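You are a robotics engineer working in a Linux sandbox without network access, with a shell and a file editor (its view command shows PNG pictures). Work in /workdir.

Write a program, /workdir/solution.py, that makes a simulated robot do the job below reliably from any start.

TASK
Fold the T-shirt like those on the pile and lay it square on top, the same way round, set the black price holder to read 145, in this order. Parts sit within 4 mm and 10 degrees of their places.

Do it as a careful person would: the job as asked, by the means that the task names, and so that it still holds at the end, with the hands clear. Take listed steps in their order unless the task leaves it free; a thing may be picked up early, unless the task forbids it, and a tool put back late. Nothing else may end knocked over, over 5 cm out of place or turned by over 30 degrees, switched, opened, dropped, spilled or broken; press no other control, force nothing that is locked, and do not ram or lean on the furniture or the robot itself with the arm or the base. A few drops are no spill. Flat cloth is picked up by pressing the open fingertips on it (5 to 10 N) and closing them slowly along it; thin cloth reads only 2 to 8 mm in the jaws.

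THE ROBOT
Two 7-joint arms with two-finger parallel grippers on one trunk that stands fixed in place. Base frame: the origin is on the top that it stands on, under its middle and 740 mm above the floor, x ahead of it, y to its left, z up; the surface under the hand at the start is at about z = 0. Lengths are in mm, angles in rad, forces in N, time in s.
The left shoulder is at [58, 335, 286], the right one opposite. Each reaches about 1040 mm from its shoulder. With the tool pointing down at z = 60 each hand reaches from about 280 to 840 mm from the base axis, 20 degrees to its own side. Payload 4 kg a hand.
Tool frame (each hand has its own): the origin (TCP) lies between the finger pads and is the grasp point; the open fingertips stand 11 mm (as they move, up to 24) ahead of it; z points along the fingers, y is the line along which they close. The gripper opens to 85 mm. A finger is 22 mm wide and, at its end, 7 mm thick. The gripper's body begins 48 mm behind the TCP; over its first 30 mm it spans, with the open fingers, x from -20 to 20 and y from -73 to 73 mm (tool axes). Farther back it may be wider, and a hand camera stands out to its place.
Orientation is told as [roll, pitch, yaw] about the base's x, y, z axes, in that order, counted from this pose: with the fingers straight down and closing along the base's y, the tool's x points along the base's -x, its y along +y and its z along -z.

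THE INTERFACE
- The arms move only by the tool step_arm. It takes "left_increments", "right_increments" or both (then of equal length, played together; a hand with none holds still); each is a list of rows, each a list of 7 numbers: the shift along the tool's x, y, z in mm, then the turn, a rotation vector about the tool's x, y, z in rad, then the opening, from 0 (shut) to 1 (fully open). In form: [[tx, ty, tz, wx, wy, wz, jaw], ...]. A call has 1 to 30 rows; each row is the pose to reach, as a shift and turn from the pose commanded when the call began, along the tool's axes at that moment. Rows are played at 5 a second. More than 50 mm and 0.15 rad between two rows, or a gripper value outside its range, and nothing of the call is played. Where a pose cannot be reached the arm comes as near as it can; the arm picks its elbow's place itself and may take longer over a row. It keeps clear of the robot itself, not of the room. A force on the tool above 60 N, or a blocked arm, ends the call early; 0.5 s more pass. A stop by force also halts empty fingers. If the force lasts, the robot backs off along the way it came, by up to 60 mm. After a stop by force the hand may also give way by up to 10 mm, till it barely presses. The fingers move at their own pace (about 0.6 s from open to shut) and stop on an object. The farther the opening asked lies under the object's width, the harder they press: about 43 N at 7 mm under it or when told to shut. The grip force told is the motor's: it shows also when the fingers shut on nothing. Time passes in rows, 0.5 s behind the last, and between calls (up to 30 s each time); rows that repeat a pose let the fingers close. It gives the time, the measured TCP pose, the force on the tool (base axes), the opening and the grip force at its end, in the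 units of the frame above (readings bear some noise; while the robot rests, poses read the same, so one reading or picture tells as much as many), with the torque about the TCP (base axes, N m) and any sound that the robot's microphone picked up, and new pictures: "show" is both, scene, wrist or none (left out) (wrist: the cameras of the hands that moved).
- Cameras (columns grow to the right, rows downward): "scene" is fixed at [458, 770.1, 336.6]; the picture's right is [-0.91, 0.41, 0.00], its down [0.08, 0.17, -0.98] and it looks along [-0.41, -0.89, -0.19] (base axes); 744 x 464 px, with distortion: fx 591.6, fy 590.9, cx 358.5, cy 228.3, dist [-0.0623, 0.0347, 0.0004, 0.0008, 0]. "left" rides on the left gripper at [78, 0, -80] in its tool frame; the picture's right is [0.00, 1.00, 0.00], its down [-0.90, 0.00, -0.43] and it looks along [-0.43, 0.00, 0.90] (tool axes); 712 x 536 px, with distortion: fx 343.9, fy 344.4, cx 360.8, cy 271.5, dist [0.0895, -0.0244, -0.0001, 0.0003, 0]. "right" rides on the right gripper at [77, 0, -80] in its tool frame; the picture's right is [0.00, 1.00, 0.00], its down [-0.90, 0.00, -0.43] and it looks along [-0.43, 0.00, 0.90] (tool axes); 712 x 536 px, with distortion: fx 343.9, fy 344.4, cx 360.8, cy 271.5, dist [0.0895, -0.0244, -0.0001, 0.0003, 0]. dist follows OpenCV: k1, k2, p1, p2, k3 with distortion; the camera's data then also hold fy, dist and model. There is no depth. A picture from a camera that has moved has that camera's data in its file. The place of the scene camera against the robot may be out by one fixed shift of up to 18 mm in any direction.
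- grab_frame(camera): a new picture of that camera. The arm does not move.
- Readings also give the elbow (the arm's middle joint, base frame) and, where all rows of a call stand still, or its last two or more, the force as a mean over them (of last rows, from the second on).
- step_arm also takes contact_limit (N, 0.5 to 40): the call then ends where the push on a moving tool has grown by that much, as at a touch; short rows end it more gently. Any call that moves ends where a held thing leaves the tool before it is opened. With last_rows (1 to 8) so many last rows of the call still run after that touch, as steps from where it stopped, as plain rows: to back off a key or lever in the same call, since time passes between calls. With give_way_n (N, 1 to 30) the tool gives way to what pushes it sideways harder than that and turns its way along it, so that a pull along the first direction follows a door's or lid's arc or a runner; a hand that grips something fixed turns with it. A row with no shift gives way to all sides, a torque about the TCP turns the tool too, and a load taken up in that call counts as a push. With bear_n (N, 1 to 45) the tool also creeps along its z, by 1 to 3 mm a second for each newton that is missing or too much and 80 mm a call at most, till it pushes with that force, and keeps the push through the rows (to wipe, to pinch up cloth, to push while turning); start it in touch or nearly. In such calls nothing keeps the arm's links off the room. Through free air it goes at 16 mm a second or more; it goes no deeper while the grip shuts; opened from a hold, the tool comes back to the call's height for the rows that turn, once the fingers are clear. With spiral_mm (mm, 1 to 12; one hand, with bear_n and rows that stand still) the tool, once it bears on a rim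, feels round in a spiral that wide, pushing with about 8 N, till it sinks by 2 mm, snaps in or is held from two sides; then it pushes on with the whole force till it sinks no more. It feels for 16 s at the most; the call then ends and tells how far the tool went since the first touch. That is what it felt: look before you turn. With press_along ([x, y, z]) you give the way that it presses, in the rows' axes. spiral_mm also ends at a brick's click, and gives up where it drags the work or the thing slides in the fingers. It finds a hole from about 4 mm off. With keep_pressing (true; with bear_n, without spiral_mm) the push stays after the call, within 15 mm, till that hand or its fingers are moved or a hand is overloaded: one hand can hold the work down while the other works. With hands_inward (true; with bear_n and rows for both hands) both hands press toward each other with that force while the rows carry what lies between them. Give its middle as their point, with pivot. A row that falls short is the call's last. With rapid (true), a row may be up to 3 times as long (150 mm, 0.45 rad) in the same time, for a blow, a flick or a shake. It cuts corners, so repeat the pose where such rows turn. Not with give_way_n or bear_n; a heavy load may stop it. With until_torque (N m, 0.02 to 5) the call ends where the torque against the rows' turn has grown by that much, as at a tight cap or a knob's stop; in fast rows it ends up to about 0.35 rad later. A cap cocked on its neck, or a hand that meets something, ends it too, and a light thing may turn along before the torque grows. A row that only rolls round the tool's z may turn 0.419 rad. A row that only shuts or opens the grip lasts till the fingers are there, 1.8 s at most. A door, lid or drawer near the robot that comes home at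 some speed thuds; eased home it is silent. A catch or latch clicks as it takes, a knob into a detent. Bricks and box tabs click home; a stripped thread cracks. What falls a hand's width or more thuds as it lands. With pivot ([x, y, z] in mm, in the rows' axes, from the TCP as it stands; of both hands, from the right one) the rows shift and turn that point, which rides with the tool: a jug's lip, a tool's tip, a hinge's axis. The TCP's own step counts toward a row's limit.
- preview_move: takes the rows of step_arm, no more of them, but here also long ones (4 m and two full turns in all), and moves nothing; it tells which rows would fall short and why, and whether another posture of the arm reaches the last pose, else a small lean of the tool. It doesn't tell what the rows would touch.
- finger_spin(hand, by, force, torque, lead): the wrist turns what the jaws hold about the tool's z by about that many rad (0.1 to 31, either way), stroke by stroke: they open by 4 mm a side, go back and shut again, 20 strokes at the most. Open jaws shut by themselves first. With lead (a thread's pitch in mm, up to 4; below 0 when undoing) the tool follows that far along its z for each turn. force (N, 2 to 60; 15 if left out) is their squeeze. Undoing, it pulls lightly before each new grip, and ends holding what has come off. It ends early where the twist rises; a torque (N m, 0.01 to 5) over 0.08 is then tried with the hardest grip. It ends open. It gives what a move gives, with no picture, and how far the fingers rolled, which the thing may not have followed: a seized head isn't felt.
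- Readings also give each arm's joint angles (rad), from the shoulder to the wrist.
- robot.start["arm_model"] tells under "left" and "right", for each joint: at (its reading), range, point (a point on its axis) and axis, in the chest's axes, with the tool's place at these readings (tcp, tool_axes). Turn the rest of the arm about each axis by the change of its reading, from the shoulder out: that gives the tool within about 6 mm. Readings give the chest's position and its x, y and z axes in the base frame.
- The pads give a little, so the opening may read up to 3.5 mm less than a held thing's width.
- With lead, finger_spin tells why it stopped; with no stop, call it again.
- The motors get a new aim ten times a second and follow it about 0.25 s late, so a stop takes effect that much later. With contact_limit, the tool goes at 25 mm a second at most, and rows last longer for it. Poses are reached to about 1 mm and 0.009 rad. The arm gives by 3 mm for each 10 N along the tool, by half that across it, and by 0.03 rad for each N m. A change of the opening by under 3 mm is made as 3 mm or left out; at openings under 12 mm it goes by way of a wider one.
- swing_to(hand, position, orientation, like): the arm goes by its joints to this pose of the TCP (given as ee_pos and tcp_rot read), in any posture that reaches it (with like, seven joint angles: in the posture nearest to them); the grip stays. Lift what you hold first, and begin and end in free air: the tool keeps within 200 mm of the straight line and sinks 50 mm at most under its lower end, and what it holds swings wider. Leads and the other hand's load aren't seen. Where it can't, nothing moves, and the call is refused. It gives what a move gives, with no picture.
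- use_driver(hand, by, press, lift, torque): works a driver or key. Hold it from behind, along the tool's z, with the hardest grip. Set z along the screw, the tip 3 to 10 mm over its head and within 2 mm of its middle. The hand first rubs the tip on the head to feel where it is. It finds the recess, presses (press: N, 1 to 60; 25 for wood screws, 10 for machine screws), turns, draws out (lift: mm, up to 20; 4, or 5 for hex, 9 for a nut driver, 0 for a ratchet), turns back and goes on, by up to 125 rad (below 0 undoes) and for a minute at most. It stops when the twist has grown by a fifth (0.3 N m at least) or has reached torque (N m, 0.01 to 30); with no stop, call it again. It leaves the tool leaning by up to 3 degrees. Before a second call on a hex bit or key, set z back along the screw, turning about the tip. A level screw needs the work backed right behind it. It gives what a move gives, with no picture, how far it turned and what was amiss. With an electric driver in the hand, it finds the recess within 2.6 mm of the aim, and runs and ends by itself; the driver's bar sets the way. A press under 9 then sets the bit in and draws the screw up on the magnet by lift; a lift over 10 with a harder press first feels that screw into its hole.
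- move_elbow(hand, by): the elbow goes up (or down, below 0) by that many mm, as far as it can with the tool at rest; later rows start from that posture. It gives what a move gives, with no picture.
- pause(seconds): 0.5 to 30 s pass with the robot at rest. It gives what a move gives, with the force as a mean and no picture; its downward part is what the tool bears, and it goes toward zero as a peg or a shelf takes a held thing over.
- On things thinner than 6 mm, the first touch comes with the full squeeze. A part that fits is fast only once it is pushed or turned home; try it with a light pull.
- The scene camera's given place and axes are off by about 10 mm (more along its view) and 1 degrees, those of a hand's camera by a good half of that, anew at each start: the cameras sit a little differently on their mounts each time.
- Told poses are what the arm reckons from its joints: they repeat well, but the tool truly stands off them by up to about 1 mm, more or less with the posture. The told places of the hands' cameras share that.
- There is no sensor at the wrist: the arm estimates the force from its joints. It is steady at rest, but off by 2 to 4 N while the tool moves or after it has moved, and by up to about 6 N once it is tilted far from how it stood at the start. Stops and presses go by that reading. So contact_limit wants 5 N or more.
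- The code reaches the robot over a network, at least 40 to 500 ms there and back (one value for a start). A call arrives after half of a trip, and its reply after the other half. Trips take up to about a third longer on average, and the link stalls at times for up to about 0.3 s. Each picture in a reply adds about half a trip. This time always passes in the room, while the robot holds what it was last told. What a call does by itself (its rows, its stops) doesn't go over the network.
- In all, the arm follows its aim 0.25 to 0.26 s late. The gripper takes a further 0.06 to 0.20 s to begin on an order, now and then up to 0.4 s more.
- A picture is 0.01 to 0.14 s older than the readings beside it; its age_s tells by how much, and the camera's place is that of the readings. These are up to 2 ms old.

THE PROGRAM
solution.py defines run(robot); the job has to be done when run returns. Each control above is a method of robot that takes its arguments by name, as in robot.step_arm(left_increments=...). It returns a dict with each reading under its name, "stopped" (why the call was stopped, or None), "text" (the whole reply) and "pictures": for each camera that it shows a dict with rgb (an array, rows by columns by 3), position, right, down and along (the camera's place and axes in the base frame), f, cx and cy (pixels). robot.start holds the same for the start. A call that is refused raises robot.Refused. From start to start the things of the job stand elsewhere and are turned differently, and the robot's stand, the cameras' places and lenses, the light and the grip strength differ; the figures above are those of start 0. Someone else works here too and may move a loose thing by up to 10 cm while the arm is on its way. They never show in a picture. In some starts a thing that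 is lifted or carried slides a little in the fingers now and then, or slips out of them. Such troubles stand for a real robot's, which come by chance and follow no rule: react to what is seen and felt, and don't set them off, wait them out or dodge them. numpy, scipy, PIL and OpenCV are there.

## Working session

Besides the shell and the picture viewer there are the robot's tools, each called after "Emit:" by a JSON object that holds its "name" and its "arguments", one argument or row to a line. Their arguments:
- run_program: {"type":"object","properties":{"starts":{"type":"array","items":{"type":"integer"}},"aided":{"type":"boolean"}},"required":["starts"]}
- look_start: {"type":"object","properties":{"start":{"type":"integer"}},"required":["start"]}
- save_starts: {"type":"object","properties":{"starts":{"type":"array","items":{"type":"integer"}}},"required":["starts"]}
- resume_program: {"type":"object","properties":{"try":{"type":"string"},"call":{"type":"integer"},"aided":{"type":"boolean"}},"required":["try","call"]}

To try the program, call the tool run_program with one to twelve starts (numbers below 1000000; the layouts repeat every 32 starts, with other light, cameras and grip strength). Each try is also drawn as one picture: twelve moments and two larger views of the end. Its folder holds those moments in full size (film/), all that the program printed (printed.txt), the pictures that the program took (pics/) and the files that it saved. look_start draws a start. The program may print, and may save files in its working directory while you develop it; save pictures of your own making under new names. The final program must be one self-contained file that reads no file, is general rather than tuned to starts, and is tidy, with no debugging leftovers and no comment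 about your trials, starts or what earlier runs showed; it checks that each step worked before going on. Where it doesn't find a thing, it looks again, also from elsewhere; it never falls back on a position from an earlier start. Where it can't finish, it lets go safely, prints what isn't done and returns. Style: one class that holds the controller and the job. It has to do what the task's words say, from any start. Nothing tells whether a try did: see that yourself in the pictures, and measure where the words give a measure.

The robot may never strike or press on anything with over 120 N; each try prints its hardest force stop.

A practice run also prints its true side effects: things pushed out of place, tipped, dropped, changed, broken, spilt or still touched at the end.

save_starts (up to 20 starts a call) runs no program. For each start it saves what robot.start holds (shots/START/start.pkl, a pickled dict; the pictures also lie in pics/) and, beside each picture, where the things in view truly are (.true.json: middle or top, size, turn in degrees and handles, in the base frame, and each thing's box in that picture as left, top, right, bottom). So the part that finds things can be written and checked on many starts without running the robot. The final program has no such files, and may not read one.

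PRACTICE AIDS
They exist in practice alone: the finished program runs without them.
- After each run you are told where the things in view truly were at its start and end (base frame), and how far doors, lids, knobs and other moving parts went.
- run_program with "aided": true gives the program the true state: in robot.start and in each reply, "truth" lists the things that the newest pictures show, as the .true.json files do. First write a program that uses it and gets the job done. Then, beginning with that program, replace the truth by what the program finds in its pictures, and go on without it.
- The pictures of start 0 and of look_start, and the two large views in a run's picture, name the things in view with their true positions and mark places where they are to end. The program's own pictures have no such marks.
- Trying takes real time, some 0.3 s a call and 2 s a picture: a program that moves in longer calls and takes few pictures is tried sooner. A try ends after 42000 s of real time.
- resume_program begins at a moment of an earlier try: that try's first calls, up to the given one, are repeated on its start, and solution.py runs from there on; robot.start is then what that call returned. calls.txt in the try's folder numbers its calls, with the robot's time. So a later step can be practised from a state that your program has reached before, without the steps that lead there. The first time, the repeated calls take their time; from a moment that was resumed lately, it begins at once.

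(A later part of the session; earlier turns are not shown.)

```bash
cd /workdir && sed -n 420,900p dev/job.py
```

```text
        note("carry", plan)
        self.move(*plan[2], **options)
        return self.holds(wishes)

    def drop(self, hands=HANDS):
        """Opens those of the hands that are shut and takes them up."""
        shut = [h for h in hands if self.jaw[h] == 0]
        if shut:
            self.grip(shut, 0.4)
            self.carry({h: [aim(self.pose(h), self.pose(h)[2] + 90)] for h in shut})

    def put_down(self):
        """Lowers whatever cloth is still held onto the lane, and lets go."""
        holding = [h for h in HANDS if self.holds([h]) and self.pose(h)[2] > 130]
        self.drop([h for h in HANDS if not self.holds([h])])
        if len(holding) == 1:
            self.stand_by(OTHER[holding[0]])
        if holding:
            self.carry({h: [aim([x, self.lane + SIDE[h] * (120 * len(holding) - 120)], z) for x, z in ((400, self.pose(h)[2]), (330, 110))] for h in holding})
        self.drop()

    def clearance(self, point):
        """The lowest height at which fingertips pass over the things near a point."""
        return max([0] + [box[5] + 30 for box in self.boxes.values() if box[5] < 200 and (abs(local(point, np.array(box[:3]))) - box[3:5]).max() < 28])

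    def pair(self, middle, turn, span, z, change=0.0):
        """Wishes for both hands, span apart round middle; turn is that of the line between them, from the y axis."""
        points = {h: middle + SIDE[h] * span / 2 * across(heading(turn)) for h in HANDS}
        return {h: [aim(point, max(z, self.clearance(point)), change)] for h, point in points.items()}

    def span(self):
        return np.linalg.norm(self.pose("left")[:3] - self.pose("right")[:3])

    def hoist(self, points, turn, z):
        """Wishes that take the cloth up from two points till it hangs over the lane, not quite taut."""
        left, right = points["left"][:2], points["right"][:2]
        span, middle = np.linalg.norm(left - right) - 20, np.array([400, self.lane])
        change = turn - wrap(bearing(left - right) - np.pi / 2)
        first = {h: [aim(points[h][:2] + SIDE[h] * 10 * unit(right - left), points[h][2] + 70)] for h in HANDS}
        return joined(first, *[self.pair(middle + (1 - share) * ((left + right) / 2 - middle), turn - (1 - share) * change, span, height * z, change / 3)
                               for share, height in ((1 / 3, 0.6), (2 / 3, 0.9), (1, 1))])

    def stretch(self, most):
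        """Draws the hands apart, to this span at most. Tells whether the cloth has come taut between them."""
        out = np.r_[unit(self.pose("left")[:3] - self.pose("right")[:3]) * (most - self.span()) / 2, 0, 0, 0]
        return not self.move({h: self.pose(h) + SIDE[h] * out for h in HANDS}, speed=60, contact_limit=5) and self.holds(HANDS)

    def lay(self, end, back, turn, drop):
        """Lays hanging cloth that long so that it trails from the hands at end along back, and lets go."""
        span = self.span() - 12
        steps = zip((1, 0.85, 0.6, 0.4, 0.2, 0), (1, 0.68, 0.42, 0.27, 0.13, 0), (0, 0, 0.3, 0.7, 1, 1))
        held = self.carry(joined(*[self.pair(end + way * back, turn, span - gather * max(span - 340, 0), 14 + height * (drop + 20))
                                   for way, height, gather in steps]))
        self.put_down()
        return held

    def trail(self, hand, low):
        """Wishes that hang the shirt from one hand and draw it out over the table; the way to its far end."""
        start, end = np.array([520, self.lane - 80 * SIDE[hand]]), np.array([220, self.lane + 160 * SIDE[hand]])
        return [aim([400, self.lane], 400), aim(start, 590), aim(start + 0.15 * (end - start), 0.6 * 590 + 0.4 * low), aim(end, low)], unit(start - end)

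    def hang_out(self, mask):
        """Hangs the shirt by one end, then by its lowest point, and lays it down held by the two farthest corners."""
        middle = GRID[mask].mean(0)
        grips = [self.corner(mask, way) for way in heading(np.arange(0, 6.28, 0.4))]
        grip = max(grips, key=lambda g: np.linalg.norm(g[0] - middle) - self.clearance(g[0]) - 3 * self.plan_pick({"right": g}, {"right": []})[1])
        for hand, low in (("right", 200), ("left", 280)):
            wishes, back = self.trail(hand, low)
            wishes = [aim(grip[0], 70), *wishes]
            if not self.pick({hand: grip}, {hand: wishes}, 0.5):
                return False
            self.drop([OTHER[hand]])
            self.stand_by(OTHER[hand])
            if not self.carry({hand: wishes}):
                return False
            shots = [shot for spot in ((380, 130, 400), (500, 120, 310)) for shot in self.glance({OTHER[hand]: spot})]
            mask = self.find_shirt(shots)[0]
            if not mask.any():
                return False
            grip = self.corner(mask, back)
            note("trail", self.find_shirt(shots), [grip])
        if not self.pick({"right": grip}, {"right": [aim([400, self.lane - 200], 300)]}, 0.5):
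            return False
        return self.spread(np.array([200, self.lane]), 310)

    def spread(self, end, drop, turn=0.0, back=None):
        """Lifts what both hands hold, draws it taut and lays it down."""
        if not self.carry(self.hoist({h: self.pose(h) for h in HANDS}, turn, drop + 45)) or not self.stretch(570):
            return False
        note("SPAN", self.span())
        return self.lay(end, np.array([min(drop + 80, 650 - end[0]), 0]) if back is None else back, turn, drop)

    def respread(self, grips, end, drop, turn=0.0, back=None):
        return self.pick(grips, self.hoist({h: np.r_[g[0], 0] for h, g in grips.items()}, turn, drop + 45)) and self.spread(end, drop, turn, back)

    def spread_by_apex(self, mask):
        """Lays the shirt down anew by the corner that hung lowest and the nearer of the two that were held."""
        apex = self.corner(mask, heading(0.0))
        ends = {h: self.corner(mask, unit([-1, SIDE[h]])) for h in HANDS}
        hand = min(HANDS, key=lambda h: abs(np.linalg.norm(ends[h][0] - apex[0]) - 280))
        grips = {hand: ends[hand], OTHER[hand]: apex}
        note("apex", None, grips.values())
        return self.respread(grips, np.array([175, self.lane - 25 * SIDE[hand]]), 420)

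    def spread_by_shoulders(self, mask):
        """Lays the shirt down anew by the corners that trailed last, so that a turned-up hem drops open."""
        grips = {h: self.corner(mask, unit([self.ahead, SIDE[h]])) for h in HANDS}
        note("shoulders", None, grips.values())
        return self.respread(grips, np.array([175, self.lane]), 400)

    def spread_by_hem(self, corners, face_up):
        """Lays the shirt face down by its hem. Where the hands would cross, it first gets a quarter turn."""
        grips = dict(zip(HANDS, corners[::-1] if face_up == (self.ahead > 0) else corners))
        turn = wrap(bearing(grips["left"][0] - grips["right"][0]) - np.pi / 2)
        note("hem", None, corners)
        if abs(turn) > 1.85:
            quarter, end = -np.sign(turn) * np.pi / 2, np.array([375, self.lane + 80])
            if not self.respread({h: grips[OTHER[h]] for h in HANDS}, end, 412, quarter, np.array([0, -200])):
                return False
            mask = self.look()[0]
            ways = {h: -SIDE[h] * across(heading(quarter)) for h in HANDS}
            grips = {h: self.corner(mask, unit(way + [0, 1]), end + 150 * way + [0, 15]) for h, way in ways.items()}
            note("quarter", None, grips.values())
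        end = np.array([self.hem_x + 28 * self.ahead, self.lane])
        return self.respread(grips, end, 412, back=np.array([(650 if self.ahead > 0 else 260) - end[0], 0]))

    def lay_out(self):
        """Gets the shirt to lie flat on its face, turned against the pile. Gives its place and outline."""
        steps = [None, None]
        for _ in range(12):
            mask, colours = self.look()
            if not mask.any():
                mask, colours = self.find_shirt(self.survey(40))
            if not mask.any():
                return None
            place, corners = self.find_hem(mask)
            face_up, stuck = self.shows_print(mask, colours), not corners
            if corners and not face_up and self.ahead * np.cos(place[2]) > 0.95:
                place, uneven = self.find_middle(mask, place)
                short = self.flatness(mask, place) < FLAT
                note("flat", (place, uneven, self.flatness(mask, place)))
                if not short.any() and uneven < 4 and self.ahead * np.cos(place[2]) > 0.978:
                    return place, mask
                stuck = short[-1] or steps[-2] == "hem"
            if steps.count("hem") > 3 or steps[-2:] == [None, None] or not corners and (steps[-1] is None or steps[-2:] == ["apex", "apex"]):
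                steps = [None, "hang" if self.hang_out(mask) else None]
            elif stuck and steps[-1] == "hem":
                steps.append("shoulders" if self.spread_by_shoulders(mask) else None)
            elif corners:
                steps.append("hem" if self.spread_by_hem(corners, face_up) else None)
            else:
                steps.append("apex" if self.spread_by_apex(mask) else None)
            self.put_down()
        return None

    def fold_over(self, moves, opening=0.35):
        """Takes points of the cloth's edge, one a hand, in arcs to their goals and lays them down there at a height."""
        grips, arcs = [], []
        for start, goal, z in moves:
            way, height = unit(goal - start), 14 + 0.31 * np.linalg.norm(goal - start)
            grips.append((start, way))
            arcs.append([aim(start + share * (goal - start), rise * height + share * z * (1 - rise), lean=-lean * way)
                         for share, rise, lean in ((0.15, 0.7, 0), (0.5, 1, 0), (0.85, 0.7, 0.3), (1, 0, 0.4))])
        if len(moves) == 1:
            self.stand_by(OTHER[self.hand_for(moves[0][0])])
            hands = [self.hand_for(moves[0][0])]
        else:
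            hands = min(HANDS, HANDS[::-1], key=lambda order: self.plan_pick(dict(zip(order, grips)), dict(zip(order, arcs)))[0])
        grips, arcs = dict(zip(hands, grips)), dict(zip(hands, arcs))
        note("grips", None, grips.values())
        if self.pick(grips, arcs, opening):
            self.carry(arcs, speed=150)
            self.grip(hands, opening)
            self.carry({h: [aim(self.pose(h)[:2] + 20 * way, self.pose(h)[2] + 80, lean=-0.4 * way)] for h, (_, way) in grips.items()})
        self.drop()

    @staticmethod
    def overhangs(mask, place, side):
        """Moves that fold in the hem's corner and the sleeve on one side, as far as they lie beyond the crease.

        The bend takes up some cloth, so a taut flap is laid less far in than a bunched one. The hem
        is folded narrower than the shoulders, so that it stays hidden under them.
        """
        points = local(GRID[mask], place) * [1, side]
        hem = np.percentile(points[:, 0], 1)
        moves = []
        for first, last, width, bunched, z in ((hem + 22, hem + 40, CREASE - 6, 120, 14), (290, 375, CREASE, 175, 22)):
            part = points[(points[:, 0] > first) & (points[:, 0] < last)]
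            if len(part) and part[:, 1].max() > CREASE + 30:
                x, y = part[part[:, 1] > part[:, 1].max() - 12, 0].mean(), part[:, 1].max() - 11
                crease = width + np.clip((y + 11 - bunched) / 3, 0, 20)
                moves.append((*placed(np.array([[x, y], [x, 2 * crease - y]]) * [1, side], place), z))
        return moves

    def fold_sides(self, place, mask):
        """Folds the flat shirt to a strip. Gives the strip, if it is even."""
        for _ in range(5):
            moves = max((self.overhangs(mask, place, side) for side in (1, -1)), key=len)
            if moves:
                self.fold_over(moves)
                mask = self.look()[0]
        return self.find_strip(mask, place[2])

    @staticmethod
    def roll(points, way, track):
        """Wishes that take both hands from their points along a track of shifts along way, heights and leans."""
        return {h: [aim(points[h][:2] + shift * way, z, lean=lean * way) for shift, z, lean in track] for h in HANDS}

    def fold_shoulders(self, place, half, mask, retries=2):
        """Draws the strip out by its shoulders and rolls them back over the hem, so low that the sleeves stay in.

        Half way it looks where the hem has come to lie. Gives the packet's place and half sides, if it is neat.
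        """
        points, ahead, grips = local(GRID[mask & (GRID[..., 0] < self.edge + 4)], place), heading(place[2]), {}
        beyond = 4 * FOLDED[0] + 22 - 2 * half[0]
        for hand in HANDS:
            side = SIDE[hand] * self.ahead
            y = side * (np.percentile(side * points[points[:, 0] > points[:, 0].max() - 60, 1], 98) - 15)
            grips[hand] = placed([points[abs(points[:, 1] - y) < 8, 0].max() - 18, y], place), -ahead
        note("grips", None, grips.values())
        track = ((25, 40, 0), (130, 65, 0.3), (115, 110, 0.3), (15, 128, 0.3), (-130, 122, 0.1), (-330, 26, 0.5))
        picked = self.pick(grips, self.roll({h: grips[h][0] for h in HANDS}, ahead, track))
        held = {h: self.pose(h)[:2] for h in HANDS}
        if not picked or not self.carry(self.roll(held, ahead, track[:-1]), speed=150):
            self.carry(self.roll(held, ahead, ((0, 20, 0),)), speed=150)
            self.drop()
            strip = retries and self.find_strip(self.look()[0], place[2])
            return strip and self.fold_shoulders(*strip, retries - 1)
        far, width = (held["left"] + held["right"]) / 2 + 130 * ahead, (held["left"] - held["right"]) @ across(ahead)
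        found = self.find_shirt([self.picture(h) for h in HANDS])
        note("look", found)
        points = local(GRID[found[0]], place)
        if not len(points):
            return None
        end = np.percentile(points[:, 0], 1.5)
        hem = placed([end, np.percentile(points[points[:, 0] < end + 60, 1], [3, 97]).mean()], place)
        way = unit(far - hem)
        note("roll", (local(hem, place), wrap(bearing(way) - place[2]), width))
        ends = {h: hem - beyond * way + SIDE[h] * width / 2 * across(way) for h in HANDS}
        self.carry(self.roll(ends, way, ((60, 78, 0.4), (0, 26, 0.5))), speed=150)
        self.grip(HANDS, 0.4)
        self.carry(self.roll(ends, way, ((-20, 106, 0.4),)))
        mask, colours = self.look(hem[0] + 50 * self.ahead)
        packet, half, fill, excess = self.find_box(GRID[mask], bearing(-way))
        note("packet", (packet, half, fill, excess, self.shows_print(mask, colours)), packet)
        return (packet, half) if abs(half - FOLDED).max() < 20 and fill > 0.9 and excess < 20 and self.shows_print(mask, colours) else None

    def scoops(self, packet, half, depth):
        """The way on which both hands take the packet by its sides near the fold and lay it on the pile, collar first."""
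        here = np.r_[placed([CLAMP - half[0], 0], packet), packet[2]]
        there = np.r_[placed([CLAMP - half[0] - 6, 0], self.pile), packet[2] + wrap(self.pile[2] - packet[2])]
        stations = [(here, *station) for station in ((0, -52, 80), (0, -52, 10), (0, 0, 10), (0, 0, 60), (20, 0, PILE_TOP + 190))]
        stations += [(there, ahead, reach, PILE_TOP + z) for ahead, reach, z in
                     ((135, 0, 190), (125, 0, 150), (65, 0, 105), (20, 0, 60), (0, 0, 24), (0, -55, 30), (0, -55, 130))]
        ways = {}
        for hand in HANDS:
            side, options = -SIDE[hand] * self.ahead, []
            for toe, tilt, camera in itertools.product(np.arange(-0.8, 0.81, 0.1), (0.55, 0.7, 0.85), (0, np.pi)):
                inward = side * (toe - np.pi / 2)
                yaw = inward + side * np.pi / 2 + camera
                way = np.array([np.r_[placed([ahead, side * (half[1] - depth)] + reach * heading(inward), place), z, place[2] + yaw, tilt * heading(inward - yaw)]
                                for place, ahead, reach, z in stations])
                way[:, 3] -= 2 * np.pi * np.round(self.posture(hand, way)[5].mean() / (2 * np.pi))
                strain = self.strain({hand: way, OTHER[hand]: np.broadcast_to(self.rest(OTHER[hand]), way.shape)}).max()
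                options.append((strain + 25 * toe ** 2 - 40 * tilt + 2 * abs(self.posture(hand, way)[5]).max(), way))
            ways[hand] = min(options, key=lambda option: option[0])[1]
        return [dict(zip(HANDS, way)) for way in zip(*ways.values())]

    def transfer(self, packet, half):
        """Scoops the packet up with all its layers, draws it taut and lays it on the pile."""
        self.locate_pile()
        above, beside, under, lifted, *laying, down, out, clear = self.scoops(packet, half, 27)
        self.travel({h: np.r_[above[h], 0.6] for h in HANDS})
        self.move({h: beside[h] + [0, 0, 28, 0, 0, 0] for h in HANDS})
        for hand in HANDS:
            self.move({hand: beside[hand]}, speed=25, contact_limit=5)
        level = {h: self.pose(h)[2] for h in HANDS}
        for deeper in (0, 0.25):
            thin = [h for h in HANDS if self.jaw[h] or self.gap(h) < 5]
            if thin:
                self.grip(thin, 0.6)
                self.move({h: np.r_[(under[h] + deeper * (under[h] - beside[h]))[:2], level[h], under[h][3:]] for h in thin}, speed=60)
                self.grip(thin, 0.0)
                note("gaps", [self.gap(h) for h in HANDS])
        if not self.holds(HANDS):
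            return False
        self.move({h: np.r_[self.pose(h)[:2], lifted[h][2:]] for h in HANDS}, speed=150)
        self.stretch(self.span() + 44)
        wider = (self.span() - np.linalg.norm(lifted["left"][:2] - lifted["right"][:2])) / 2 - 3
        note("wider", wider)
        for way in (*laying, down, out, clear):
            apart = unit(way["left"][:2] - way["right"][:2])
            for hand in HANDS:
                way[hand][:2] += SIDE[hand] * wider * apart
        if not self.move(*laying[:2], speed=150) or not self.holds(HANDS):
            return False
        note("scene")
        self.move(*laying[2:], down, speed=120)
        self.grip(HANDS, 0.4)
        self.move(out, clear, speed=120)
        return True

    def take_off(self):
        """Lifts the shirt straight up off the pile."""
        hand, point = self.hand_for(self.pile), placed([20, 0], self.pile)
        wishes = {hand: [aim(point, PILE_TOP + z) for z in (150, 390)]}
        self.stand_by(OTHER[hand])
        if self.pick({hand: (point, heading(self.pile[2]))}, wishes, 0.5, PILE_TOP + 20):
            self.carry(wishes)

    def fold_shirt(self):
        """Lays the shirt out, folds it and stacks it; begins anew where a step comes out badly."""
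        for attempts_left in (3, 2, 1, 0):
            flat = self.lay_out()
            strip = flat and self.fold_sides(*flat)
            packet = strip and self.fold_shoulders(*strip)
            note("cycle", (bool(flat), bool(strip), bool(packet)))
            if packet and self.transfer(*packet):
                if self.misfit() < 3 * (3 - attempts_left):
                    return True
                if not attempts_left:
                    print("Not done well: the shirt lies on the pile, but not as neatly as asked.")
                    return True
                self.take_off()
            self.put_down()
        return False

    # ------------------------------------------------------------------ seeing

    def picture(self, hand):
        shot = self.call("grab_frame", camera=hand)["pictures"][hand]
        return {**self.mounted(shot, self.mount[hand]), "open": self.jaw[hand] > 0.9}

    def view(self, hand, target, yaw, distance, lean=0.0):
        """Pictures of a point with the camera on the side yaw: one, or none where the arm can't."""
        steps = np.array([0, -0.2, 0.2, -0.4, 0.4])
        poses = np.array(list(itertools.product([0], [0], [0], wrap(yaw) + np.array([0, -2, 2]) * np.pi, lean + steps, steps)))
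        poses[:, :3] = target - axes(poses) @ (CAMERA + distance * SIGHT)
        strain = self.strain_of(hand, poses)
        best = np.argmin(strain + 10 * np.hypot(poses[:, 4] - lean, poses[:, 5]) + 0.1 * abs(poses[:, 3] - self.pose(hand)[3]))
        if strain[best] > 5:
            return []
        self.travel({hand: np.r_[poses[best], not self.holds([hand])]})
        return [self.picture(hand)]

    @staticmethod
    def mounted(shot, fix):
        """The picture with its camera shifted and turned on its mount by fix."""
        frame = np.array([shot["right"], shot["down"], shot["along"]])
        right, down, along = Rotation.from_rotvec(fix[3:] / 400).as_matrix() @ frame
        return {**shot, "position": shot["position"] + fix[:3] @ frame, "right": right, "down": down, "along": along}

    @staticmethod
    def project(shot, points):
        off = np.asarray(points, float) - shot["position"]
        depth = np.maximum(off @ shot["along"], 1e-3)
        x, y = np.clip(off @ shot["right"] / depth, -1.6, 1.6), np.clip(off @ shot["down"] / depth, -1.6, 1.6)
        k1, k2, p1, p2, k3 = shot["dist"]
        r = np.minimum(x * x + y * y, 2.0)
        gain = 1 + r * (k1 + r * (k2 + r * k3))
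        return np.stack([shot["cx"] + shot["f"] * (x * gain + 2 * p1 * x * y + p2 * (r + 2 * x * x)),
                         shot["cy"] + shot["fy"] * (y * gain + p1 * (r + 2 * y * y) + 2 * p2 * x * y)], -1)

    @staticmethod
    def rays(shot, pixels):
        lens = np.array([[shot["f"], 0, shot["cx"]], [0, shot["fy"], shot["cy"]], [0, 0, 1]])
        flat = cv2.undistortPoints(np.array(pixels, float).reshape(-1, 1, 2), lens, np.array(shot["dist"], float))[:, 0]
        return flat[:, :1] * shot["right"] + flat[:, 1:] * shot["down"] + shot["along"]

    def ground(self, shot, pixels, z=0.0):
        rays = self.rays(shot, pixels)
        return shot["position"] + rays * ((z - shot["position"][2]) / rays[:, 2:])

    def sample(self, shot, points, image=None):
        """The picture's values at an array of points; nan outside of it and behind the fingers."""
        image = shot["rgb"] if image is None else image
        u, v = np.moveaxis(self.project(shot, points).astype(np.float32), -1, 0)
        values = cv2.remap(image, u, v, cv2.INTER_LINEAR).astype(np.float32)
        hidden = (v > 335) & (abs(u - shot["cx"]) > 100) if shot.get("open", True) else v > np.where(abs(u - shot["cx"]) < 75, 295, 372)
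        values[hidden | (u < 1) | (u > image.shape[1] - 2) | (v < 1) | (v > image.shape[0] - 2)] = np.nan
        return values

    def overhead(self, shots, z):
        """A map of the plane at height z, black where no picture shows it."""
        return median_of([self.sample(shot, raised(GRID, z)) for shot in shots], 0)

    def matches(self, shots, reach):
        """Pixels at which pairs of pictures show the same spot of the table's plane."""
        step, size = 1.5, 18
        middle = np.mean([shot["position"][:2] for shot in shots], 0)
        grid = raised(np.stack(np.meshgrid(*[np.arange(m - 360, m + 360, step) for m in middle], indexing="ij"), -1), 0.0)
        edge, maps, found = size + reach, [], []
        for shot in shots:
            flat = self.sample(shot, grid, np.log(cv2.GaussianBlur(shot["rgb"].astype(np.float32).mean(2), (0, 0), 0.7) + 12))
            seen = cv2.erode(np.isfinite(flat).astype(np.uint8), np.ones((41, 41)))
            flat = np.nan_to_num(flat, nan=np.nanmean(flat))
            detail = cv2.GaussianBlur(flat, (0, 0), 0.8) - cv2.GaussianBlur(flat, (0, 0), 4)
            maps.append((np.tanh(detail / 0.02), np.pad(seen[edge:-edge - 1, edge:-edge - 1], (edge, edge + 1))))
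        for i, j in itertools.combinations(range(len(shots)), 2):
            (first, seen), (second, also_seen) = maps[i], maps[j]
            spots, pairs = cv2.goodFeaturesToTrack(first, 120, 0.02, 14, mask=seen & also_seen, blockSize=15), []
            for x, y in [] if spots is None else spots[:, 0].astype(int):
                score = cv2.matchTemplate(second[y - edge:y + edge + 1, x - edge:x + edge + 1],
                                          first[y - size:y + size + 1, x - size:x + size + 1], cv2.TM_CCOEFF_NORMED)
                _, best, _, (u, v) = cv2.minMaxLoc(score)
                if best > 0.55 and 0 < min(u, v) and max(u, v) < 2 * reach:
                    w = score[v - 1:v + 2, u - 1:u + 2].astype(float)
                    twist = (w[0, 0] + w[2, 2] - w[0, 2] - w[2, 0]) / 4
                    curve = np.array([[w[:, 1] @ [1, -2, 1], twist], [twist, w[1] @ [1, -2, 1]]])
                    if np.linalg.eigvalsh(curve)[1] < -0.008:
                        peak = np.array([v, u]) - reach - np.linalg.solve(curve, [w[2, 1] - w[0, 1], w[1, 2] - w[1, 0]]) / 2
                        pairs.append((grid[y, x], grid[y, x] + np.r_[peak * step, 0]))
            if pairs:
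                found.append((i, j, *(self.project(shots[k], spots) for k, spots in zip((i, j), zip(*pairs)))))
        return found

    def calibrate(self, shots):
        """Finds how a hand's camera sits on its mount, from the grain of the table in several of its pictures."""
        fix = np.zeros(6)
        for reach, scales in ((24, (8, 3, 1.5)), (5, (1, 0.6))):
            matches = self.matches([self.mounted(shot, fix) for shot in shots], reach)

            def misses(trial):
                moved = [self.mounted(shot, trial) for shot in shots]
                return np.concatenate([self.ground(moved[i], a) - self.ground(moved[j], b) for i, j, a, b in matches])[:, :2]

            for scale in np.repeat(scales, 4) if matches else ():
                miss = misses(fix)
                slope = np.stack([misses(fix + step) - miss for step in np.eye(6)], -1).reshape(-1, 6)
                weighted = slope.T * np.repeat((1 + (miss ** 2).sum(1) / scale ** 2) ** -2, 2)
                fix = fix - np.linalg.solve(weighted @ slope + 0.05 * np.eye(6), weighted @ miss.ravel() + 0.05 * fix)
        return fix

    def survey(self, shift=0.0):
        """Pictures of the whole table from both hands, with which their cameras are calibrated."""
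        shots = {h: [] for h in HANDS}
        self.mount = {h: np.zeros(6) for h in HANDS}
        for poses in zip(*SURVEY.values()):
            self.travel({h: np.r_[pose[0] + shift, pose[1], pose[2] + shift, pose[3:], not self.holds([h])] for h, pose in zip(SURVEY, poses)})
            for hand in HANDS:
                shots[hand].append(self.picture(hand))
        self.mount = {h: self.calibrate(shots[h]) for h in HANDS}
        return [self.mounted(shot, self.mount[h]) for h in HANDS for shot in shots[h]]

    @staticmethod
    def search(score, mean, spread, rounds=10, count=300):
        """Maximises score, which rates rows of numbers, by drawing ever nearer round the best."""
        random = np.random.default_rng(0)
        mean, shape = np.array(mean, float), np.diag(np.array(spread, float))
        for _ in range(rounds):
            trials = mean + random.standard_normal((count, len(mean))) @ shape
            best = trials[np.argsort(-score(trials))[:count // 10]]
            mean, shape = best.mean(0), np.linalg.cholesky(0.75 * np.cov(best.T) + 0.25 * shape.T @ shape).T
        return mean, score(mean[None])[0]

    def fit_edges(self, shots, edges, place, spread):
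        """The place near the given one at which a thing's edges lie best on those in the pictures, and how well."""
        counts = [max(2, int(np.linalg.norm(b - a) / 7)) for a, b in edges]
        points = np.concatenate([np.linspace(a, b, count + 2)[1:-1] for (a, b), count in zip(edges, counts)])
        along = np.repeat(unit(edges[:, 1] - edges[:, 0]), counts, 0)
        for blur, share in ((2.0, 1.0), (0.7, 0.3)):
            views, turn = [], frames(place)
            for shot in shots:
                image = cv2.GaussianBlur(np.log(cv2.GaussianBlur(shot["rgb"].astype(np.float32), (0, 0), 0.5) + 12), (0, 0), blur)
                dv, du = np.gradient(image, axis=(0, 1))
                u, v = across(unit(self.project(shot, place[:3] + (points + along) @ turn.T) - self.project(shot, place[:3] + points @ turn.T))).T
                views.append((shot, blur * np.stack([du * du, 2 * du * dv, dv * dv], -1).sum(2), np.c_[u * u, u * v, v * v]))

            def score(places):
                where = places[:, None, :3] + points @ frames(places).swapaxes(1, 2)
                step = np.sqrt(np.maximum(np.nan_to_num([(self.sample(shot, where, image) * way).sum(-1) for shot, image, way in views]), 0))
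                return (step / (step + 0.12)).mean((0, 2))

            place, quality = self.search(score, place, share * np.array(spread))
        return place, quality

    @staticmethod
    def bar(angle, hx, hy, cell, y=0.0, hole=None):
        """A kernel that averages a map over a turned rectangle, or over a frame round a hole."""
        size = int(np.hypot(hx, hy + abs(y)) / cell) + 2
        grid = cell * (np.moveaxis(np.indices((2 * size + 1,) * 2), 0, -1) - size)
```

```bash
cd /workdir && sed -n 900,1160p dev/job.py
```

```text
        grid = cell * (np.moveaxis(np.indices((2 * size + 1,) * 2), 0, -1) - size)
        off = abs(np.stack([grid @ heading(angle), grid @ across(heading(angle)) - y], -1))
        outer, inner = (np.clip((half - off) / cell + 0.5, 0, 1).prod(-1) for half in ([hx, hy], hole or [-cell, -cell]))
        return ((outer - inner) / (outer - inner).sum()).astype(np.float32)

    def rectangles(self, inside, outside, hx, hy, rim=12):
        """For each cell of GRID, the best score and turn of a rectangle rated by two maps: in it and round it."""
        angles = np.arange(0, np.pi, 0.08)
        scores = np.array([cv2.filter2D(inside.astype(np.float32), -1, self.bar(a, hx - 4, hy - 4, CELL))
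                           + cv2.filter2D(outside.astype(np.float32), -1, self.bar(a, hx + 4 + rim, hy + 4 + rim, CELL, hole=[hx + 4, hy + 4]))
                           for a in angles])
        return scores.max(0), angles[scores.argmax(0)]

    def off_robot(self):
        feet = np.array([*(s[:2] for s in self.shoulder.values()), self.boxes["foot"][:2]])
        return np.linalg.norm(GRID[:, :, None] - feet, axis=-1).min(-1) > 90

    # ------------------------------------------------------------------ seeing the shirts

    def find_pile(self, shots, where=True):
        """The place of the pile, turned toward the collar, which lies away from the print; and how well it fits."""
        image = self.overhead(shots, PILE_TOP) * np.array(where)[..., None]
        blue, filled = is_blue(image), blue_patches(image, 5000)
        score, angle = self.rectangles(filled, -filled, *FOLDED)
        best = np.unravel_index(score.argmax(), score.shape)
        near = np.linalg.norm(GRID - GRID[best], axis=-1) < 190
        points, inside = GRID[near][::3], 2 * filled[near][::3] - 1

        def overlap(places):
            return np.array([np.clip((FOLDED - abs(local(points, p))).min(-1) / 6 + 0.5, 0, 1) @ inside for p in places])

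        place = self.search(overlap, np.r_[GRID[best], angle[best]], [3, 3, 0.04], 5, 60)[0]
        within = local(GRID, place)
        if within[~blue & (abs(within) < FOLDED - 14).all(-1), 0].sum() > 0:
            place[2] += np.pi
        return np.r_[place[:2], wrap(place[2])], score[best]

    def locate_pile(self):
        """Looks at the pile from close by, and notes where it lies now."""
        shots = self.views(np.r_[self.pile[:2], PILE_TOP], self.pile[2] + np.pi * np.array([0.5, 1, 1.5]), 330, -0.25)
        pile, fit = self.find_pile(shots, np.linalg.norm(GRID - self.pile[:2], axis=-1) < 250) if shots else (None, 0)
        note("pile", (self.pile, pile, fit, len(shots)))
        if fit > 0.8:
            self.pile = np.r_[pile[:2], self.pile[2] + wrap(2 * (pile[2] - self.pile[2])) / 2]
            self.boxes["pile"] = (*self.pile, *(FOLDED + 10), PILE_TOP + 4)

    def relief(self, shots):
        """Heights of the blue cloth on the pile, on PILE_GRID: where the pictures agree on its knit. 0 beside it."""
        grid, levels, images, scores = placed(PILE_GRID, self.pile), PILE_TOP + np.arange(-4, 70, 2.0), [], []
        for shot in shots:
            grey = np.log(shot["rgb"].mean(2) + 12)
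            images.append(np.dstack([np.tanh((blurred(grey, 0.7) - blurred(grey, 2.5)) / 0.02), blue_patches(shot["rgb"], 20000)]))
        for z in levels:
            knit, blue = np.moveaxis([self.sample(shot, raised(grid, z), image) for shot, image in zip(shots, images)], -1, 0)
            knit = np.array([view / np.sqrt(blurred(view ** 2, 4) + 1e-3) for view in np.nan_to_num(knit)])
            scores.append(np.where(((blue > 0.5).sum(0) > 1) & ~(blue < 0.5).any(0), blurred(knit.sum(0) ** 2 - (knit ** 2).sum(0), 4), -99))
        return np.where(np.max(scores, 0) > -99, levels[np.argmax(scores, 0)], 0)

    def find_collar(self, shots, heights):
        """The middle of the half ring of seams on top of the pile, from the pile's middle, and how clearly it shows."""
        points = raised(placed(PILE_GRID, self.pile), cv2.medianBlur(heights.astype(np.uint8), 15))
        grey = np.log([self.sample(shot, points).mean(-1) + 12 for shot in shots])
        grey = np.nansum(grey, 0) / np.maximum(np.isfinite(grey).sum(0), 1)
        slope = np.tensordot([1, 1j], np.gradient(blurred(grey, 0.8) - blurred(grey, 2.5)), 1)
        seams = cv2.erode((heights > 0).astype(np.uint8), np.ones((13, 13))) * slope ** 2 / (abs(slope) ** 2 + 0.004 ** 2)
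        off = np.arange(-62, 63)[:, None] + 1j * np.arange(-62, 63)
        arc = ((abs(abs(off) - 51) < 11) & (off.real < -15)) * np.exp(2j * np.angle(off))
        score = (cv2.filter2D(seams.real, -1, arc.real) + cv2.filter2D(seams.imag, -1, arc.imag)) * (PILE_GRID[..., 0] > 60) / abs(arc).sum()
        return PILE_GRID[np.unravel_index(score.argmax(), score.shape)], score.max()

    def misfit(self):
        """By how much (mm) the shirt on the pile misses the size, place, smoothness or collar asked; below 0 is good."""
        self.grip(HANDS, 1.0)
        top, yaws = np.r_[self.pile[:2], PILE_TOP], self.pile[2] + np.pi * np.array([0.5, 1, 1.5])
        shots = self.views(top, yaws, 330, -0.25) + self.views(top, yaws[::2], 330, 0.15)
        heights = self.relief(shots) if len(shots) > 1 else np.zeros(PILE_GRID.shape[:2])
        note("after", shots)
        if not heights.any():
            return np.inf
        points = PILE_GRID[heights > 0]
        place, half, fill, _ = self.find_box(points[::7], 0.0)
        low, high = np.percentile(heights[(abs(PILE_GRID + [25, 0]) < [65, 68]).all(-1)], [5, 97]) - PILE_TOP
        collar, clear = self.find_collar(shots, heights)
        misses = [*(abs(points).max(0) - FOLDED - 20), *(2 * abs(half - FOLDED) - 23), abs(local(points, place)[:, 1]).max() - half[1] - 14.5,
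                  100 * (0.93 - fill), 8 - low, high - 52, abs(collar[0] - 115) - 22, abs(collar[1]) - 20, 100 * (0.2 - clear)]
        note("misfit", np.array(misses))
        return max(misses)

    def find_edge(self, shots, y):
        """The x at which the table ends ahead of the robot, near this y."""
        strip = self.overhead(shots, 0.0)[:, abs(GRID[0, :, 1] - y) < 130]
        tint = np.log((strip[..., 0] + 8) / (strip[..., 2] + 8))
        wood = np.median(tint[(GRID[:, 0, 0] > 130) & (GRID[:, 0, 0] < 500)][tint[(GRID[:, 0, 0] > 130) & (GRID[:, 0, 0] < 500)] > 0])
        like = (abs(tint - wood) < 0.3 * wood) | is_blue(strip)
        return GRID[np.cumsum((like.mean(1) - 0.5) * (GRID[:, 0, 0] > 200)).argmax(), 0, 0]

    def find_shirt(self, shots):
        """The cells of GRID that the loose shirt covers in all pictures, and their colours."""
        x, y, turn, hx, hy, top = self.boxes["pile"]
        corners = placed(ring(hx - 6, hy - 6, 0)[:, 0], np.array([x, y, turn]))
        votes, views = [], []
        for shot in shots:
            hull = cv2.convexHull(self.project(shot, raised(corners, top)).astype(np.int32))
            image = np.dstack([shot["rgb"], cv2.fillConvexPoly(np.zeros(shot["rgb"].shape[:2], np.uint8), hull, 255)])
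            view = self.sample(shot, raised(GRID, 6.0), image)
            view[view[..., 3] > 0] = np.nan
            views.append(view[..., :3])
            votes.append(np.where(np.isnan(view[..., 0]), 0, 2 * blue_patches(view[..., :3], 200) - 1))
        mask = (np.sum(votes, 0) > 0) & ((abs(local(GRID, np.array([x, y, turn]))) - [hx, hy]).max(-1) > -10)
        found = patches(cv2.morphologyEx(mask.astype(np.uint8), cv2.MORPH_CLOSE, np.ones((3, 3))), 2500)
        return (found[0] if found else mask & False), np.array(views)

    def glance(self, spots):
        """Pictures of the lane from above, for each hand from an x, a distance to its side and a height."""
        self.travel({h: np.array([x, self.lane + y * SIDE[h], z, SIDE[h] * np.pi / 2, -0.12, 0, 1]) for h, (x, y, z) in spots.items()})
        return [self.picture(h) for h in spots]

    def look(self, x=None):
        found = self.find_shirt(self.glance({h: (x or self.hem_x + 225 * self.ahead, 130, 400) for h in HANDS}))
        note("look", found)
        return found

    @staticmethod
    def shape(points):
        """1 at the points that lie on the flat shirt, else 0."""
        drawn = cv2.fillPoly(np.zeros((600, 600), np.uint8), [(SHIRT + [100, 300]).astype(np.int32)[:, ::-1]], 1)
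        index = np.clip(points + [100, 300], 0, 599).astype(int)
        return drawn[index[..., 0], index[..., 1]]

    def find_hem(self, mask):
        """The place of the flat shirt that covers the cloth best, and grips at its hem's corners if both lie open."""
        def weight(points):
            hem = np.clip(1 - points[..., 0] / 120, 0, 1) * (0.5 + abs(points[..., 1]) / 153)
            rim = (points[..., 0] > -25) & (points[..., 0] < 170) & (abs(points[..., 1]) < 178)
            return np.where(self.shape(points), 1 + hem, -2.0 * rim).astype(np.float32)

        coarse, cells = mask[::4, ::4].astype(np.float32), 4 * CELL * (np.moveaxis(np.indices((81, 81)), 0, -1) - 40)
        angles = np.arange(0, 2 * np.pi, 0.1)
        scores = np.array([cv2.filter2D(coarse, -1, weight(local(cells, np.array([0, 0, a])) + [200, 0]), borderType=cv2.BORDER_CONSTANT) for a in angles])
        best = np.unravel_index(scores.argmax(), scores.shape)
        points = GRID[::2, ::2][mask[::2, ::2]]
        place = self.search(lambda places: np.array([weight(local(points, np.r_[p[:2], p[2]]) + [200, 0]).sum() for p in places]),
                            np.r_[GRID[::4, ::4][best[1:]], angles[best[0]]], [4, 4, 0.04], 4, 60)[0]
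        place = np.r_[placed([-200, 0], place), wrap(place[2])]
        wanted = placed([[0, 153], [0, -153]], place)
        corners = [self.corner(mask, heading(place[2] + side * 0.75 * np.pi), near) for side, near in zip((1, -1), wanted)]
        body = mask[(abs(local(GRID, place) - [120, 0]) < [110, 140]).all(-1)].mean()
        off = max(np.linalg.norm(point - near) for (point, _), near in zip(corners, wanted))
        note("hemfit", (round(body, 2), round(off), mask.sum() * 4 / 125000), place)
        return place, corners if off < 62 and body > 0.88 else None

    def find_middle(self, mask, place):
        """The place of the flat shirt by its waist and neck, however its sleeves and hem lie; how uneven the neckline is."""
        near = np.linalg.norm(GRID[::2, ::2] - placed([200, 0], place), axis=-1) < 300
        points, covered = GRID[::2, ::2][near], mask[::2, ::2][near]
        x, y = local(points, place).T
        weight = (2.0 * covered - 1) * (x > 50) * ((abs(y) < 125) | (x < 225))
        best = self.search(lambda places: np.array([weight @ self.shape(local(points, p) + [200, 0]) for p in places]),
                           np.r_[placed([200, 0], place), place[2]], [8, 6, 0.04], 6, 60)[0]
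        x, y = (local(GRID[mask], best) + [200, 0]).T
        ys, fits = np.arange(-76, 77, 2), []
        outline, wanted = np.array([x[abs(y - v) < 2].max(initial=0) for v in np.arange(-112, 113, 2)]), np.interp(abs(ys), *NECKLINE)
        for first in range(len(outline) - len(ys) + 1):
            off = outline[first:first + len(ys)] - wanted
            fits.append((abs(off - np.polyval(np.polyfit(ys, off, 1), ys)).mean(), 2 * first - 36))
        uneven, neck = min(fits)
        waist = np.percentile(y[abs(x - 110) < 50], [2, 98]).mean()
        place = np.r_[placed([-90, waist], best), best[2] + (neck - waist) / 296]
        return np.r_[placed([-110, 0], place), place[2]], uneven

    @staticmethod
    def find_box(points, turn):
        """The rectangle, turned about so, that holds the cloth's points but for its tips.

        Gives its place and half sides, the share of it that is filled, and how far the tips stick out.
        """
        points, boxes = points if len(points) else np.zeros((1, 2)), []
        for trial in turn + np.arange(-0.3, 0.3, 0.01):
            low, high = np.percentile(local(points, np.array([0, 0, trial])), [3, 97], axis=0)
            boxes.append((np.r_[placed((low + high) / 2, np.array([0, 0, trial])), trial], (high - low) / 1.88))
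        place, half = min(boxes, key=lambda box: box[1].prod())
        out = (abs(local(points, place)) - half).max(-1)
        return place, half, (out < 0).sum() * CELL ** 2 / (4 * half.prod() + 1), out.max()

    def find_strip(self, mask, turn):
        """The place, half sides and outline of the shirt, if it lies as an even strip."""
        place, half, fill, excess = self.find_box(GRID[mask], turn)
        note("strip", (place, half, fill, excess), place)
        return (place, half, mask) if half[0] > 178 and 76 < half[1] < 102 and excess < 24 else None

    def flatness(self, mask, place):
        """Shares of the flat shirt's outline that are filled: each sleeve and shoulder, the collar and the body."""
        points = local(GRID, place)
        inside, x, y = self.shape(points) > 0, points[..., 0], points[..., 1]
        parts = [y > 165, y < -165, (x > 345) & (y > 60), (x > 345) & (y < -60), (x > 345) & (abs(y) < 60), x < 250]
        return np.array([mask[inside & part].mean() for part in parts])

    @staticmethod
    def shows_print(mask, colours):
        inner = cv2.erode(mask.astype(np.uint8), np.ones((9, 9))) > 0
        light = np.fmin.reduce(colours[:, inner, 0] / (colours[:, inner, 2] + 10))
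        return (light > 0.85).sum() * CELL ** 2 > 500

    def corner(self, mask, way, near=None, inset=16):
        """A grip at the cloth's farthest point in a direction: a point just inside of it, and the way in."""
        points = GRID[mask & (GRID[..., 0] < self.edge - 6)]
        if near is not None:
            points = points[np.linalg.norm(points - near, axis=1) < np.linalg.norm(points - near, axis=1).min() + 70]
        end = points[(points @ way).argmax()]
        points = points[np.linalg.norm(points - end, axis=1) < 50]
        inward = unit(points.mean(0) - end)
        depth = points @ inward
        return points[depth < depth.min() + 2 * inset].mean(0) * 0.5 + (end + inset * inward) * 0.5, inward

    def choose_lane(self, y):
        """The y, near the given one, at which the flat shirt keeps clearest of the other things."""
        outline = np.concatenate([np.linspace(a, b, 6) for a, b in zip(SHIRT, SHIRT[1:])] + [[[x, y] for x in (380, 420) for y in (-235, 235)]])
        options = y + np.arange(-120, 121, 5)
        points = outline * [self.ahead, 1] + np.c_[np.full(len(options), self.hem_x), options][:, None]
        gaps = np.min([(abs(local(points, np.array(box[:3]))) - box[3:5]).max(-1) for box in self.boxes.values()], 0)
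        return options[(np.exp(-gaps / 20).sum(1) + abs(options - y) / 100).argmin()]

    # ------------------------------------------------------------------ the price

    def tints(self, shots, z):
        """Maps of the plane at height z: how much bluer and how much lighter it is than the table (logarithms)."""
        maps = []
        for shot in shots:
            view = self.sample(shot, raised(GRID, z))
            table = (abs(GRID - [320, 0]) < [220, 700]).all(-1) & (view[..., 0] > 0.9 * view[..., 2])
            if table.any():
                maps.append(np.log(view + 8) - np.median(np.log(view[table] + 8), 0))
        red, green, blue = np.moveaxis(median_of(maps, [0, 0, 9]), -1, 0)
        return blue - red, green

    def find_holder(self, shots, where=True):
        """The rough place of the holder: a colourless bar on the warm colours of the table and boards."""
        bluer = self.tints(shots, 14.0)[0]
        grey, wood = (np.clip(1 - abs(bluer - tint) / 0.4, 0, 1) for tint in (0.45, 0))
        score, angle = self.rectangles(grey * self.off_robot(), wood, 78, 25)
        best = np.unravel_index((score * where).argmax(), score.shape)
        return np.r_[GRID[best], 31, angle[best], 0, 0]

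    def find_board(self, shots):
        """The place of the dark wooden board near the holder that the tiles stand on."""
        bluer, lighter = self.tints(shots, 5.0)
        wood = abs(bluer) < 0.25
        dark = np.clip((blurred(lighter * wood, 60) / (blurred(wood, 60) + 1e-3) - lighter) / 0.15 - 0.5, 0, 1)
        score, angle = self.rectangles(np.where(wood, dark, 0.5), np.where(wood, 1 - dark, 0.5), 85, 100)
        best = np.unravel_index((score - np.maximum(np.linalg.norm(GRID - self.holder[:2], axis=-1), 130) / 500).argmax(), score.shape)
        fits = [self.fit_edges(shots, ring(85, 100, 0), np.r_[GRID[best], 4, angle[best] + turn, 0, 0], [18, 18, 0.5, 0.12, 0.001, 0.001])
                for turn in np.arange(4) * np.pi / 4]
        return max(fits, key=lambda fit: fit[1])[0]

    def find_tiles(self, shots, near):
        """Places of standing tiles, both upright and leaning: outlines at the height of their tops that all pictures show alike."""
        steps, angles = np.arange(-140, 140, 1.0), np.arange(0, np.pi, 0.13)
        grid = np.stack(np.meshgrid(near[0] + steps, near[1] + steps, indexing="ij"), -1)
        slopes = np.array([np.gradient(cv2.GaussianBlur(np.log(self.sample(shot, raised(grid, TILE_TOP)) + 12), (0, 0), 0.8), axis=(0, 1)) for shot in shots])
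        seen, scores = np.isfinite(slopes).all((1, 4)).sum(0), []
        for angle in angles:
```

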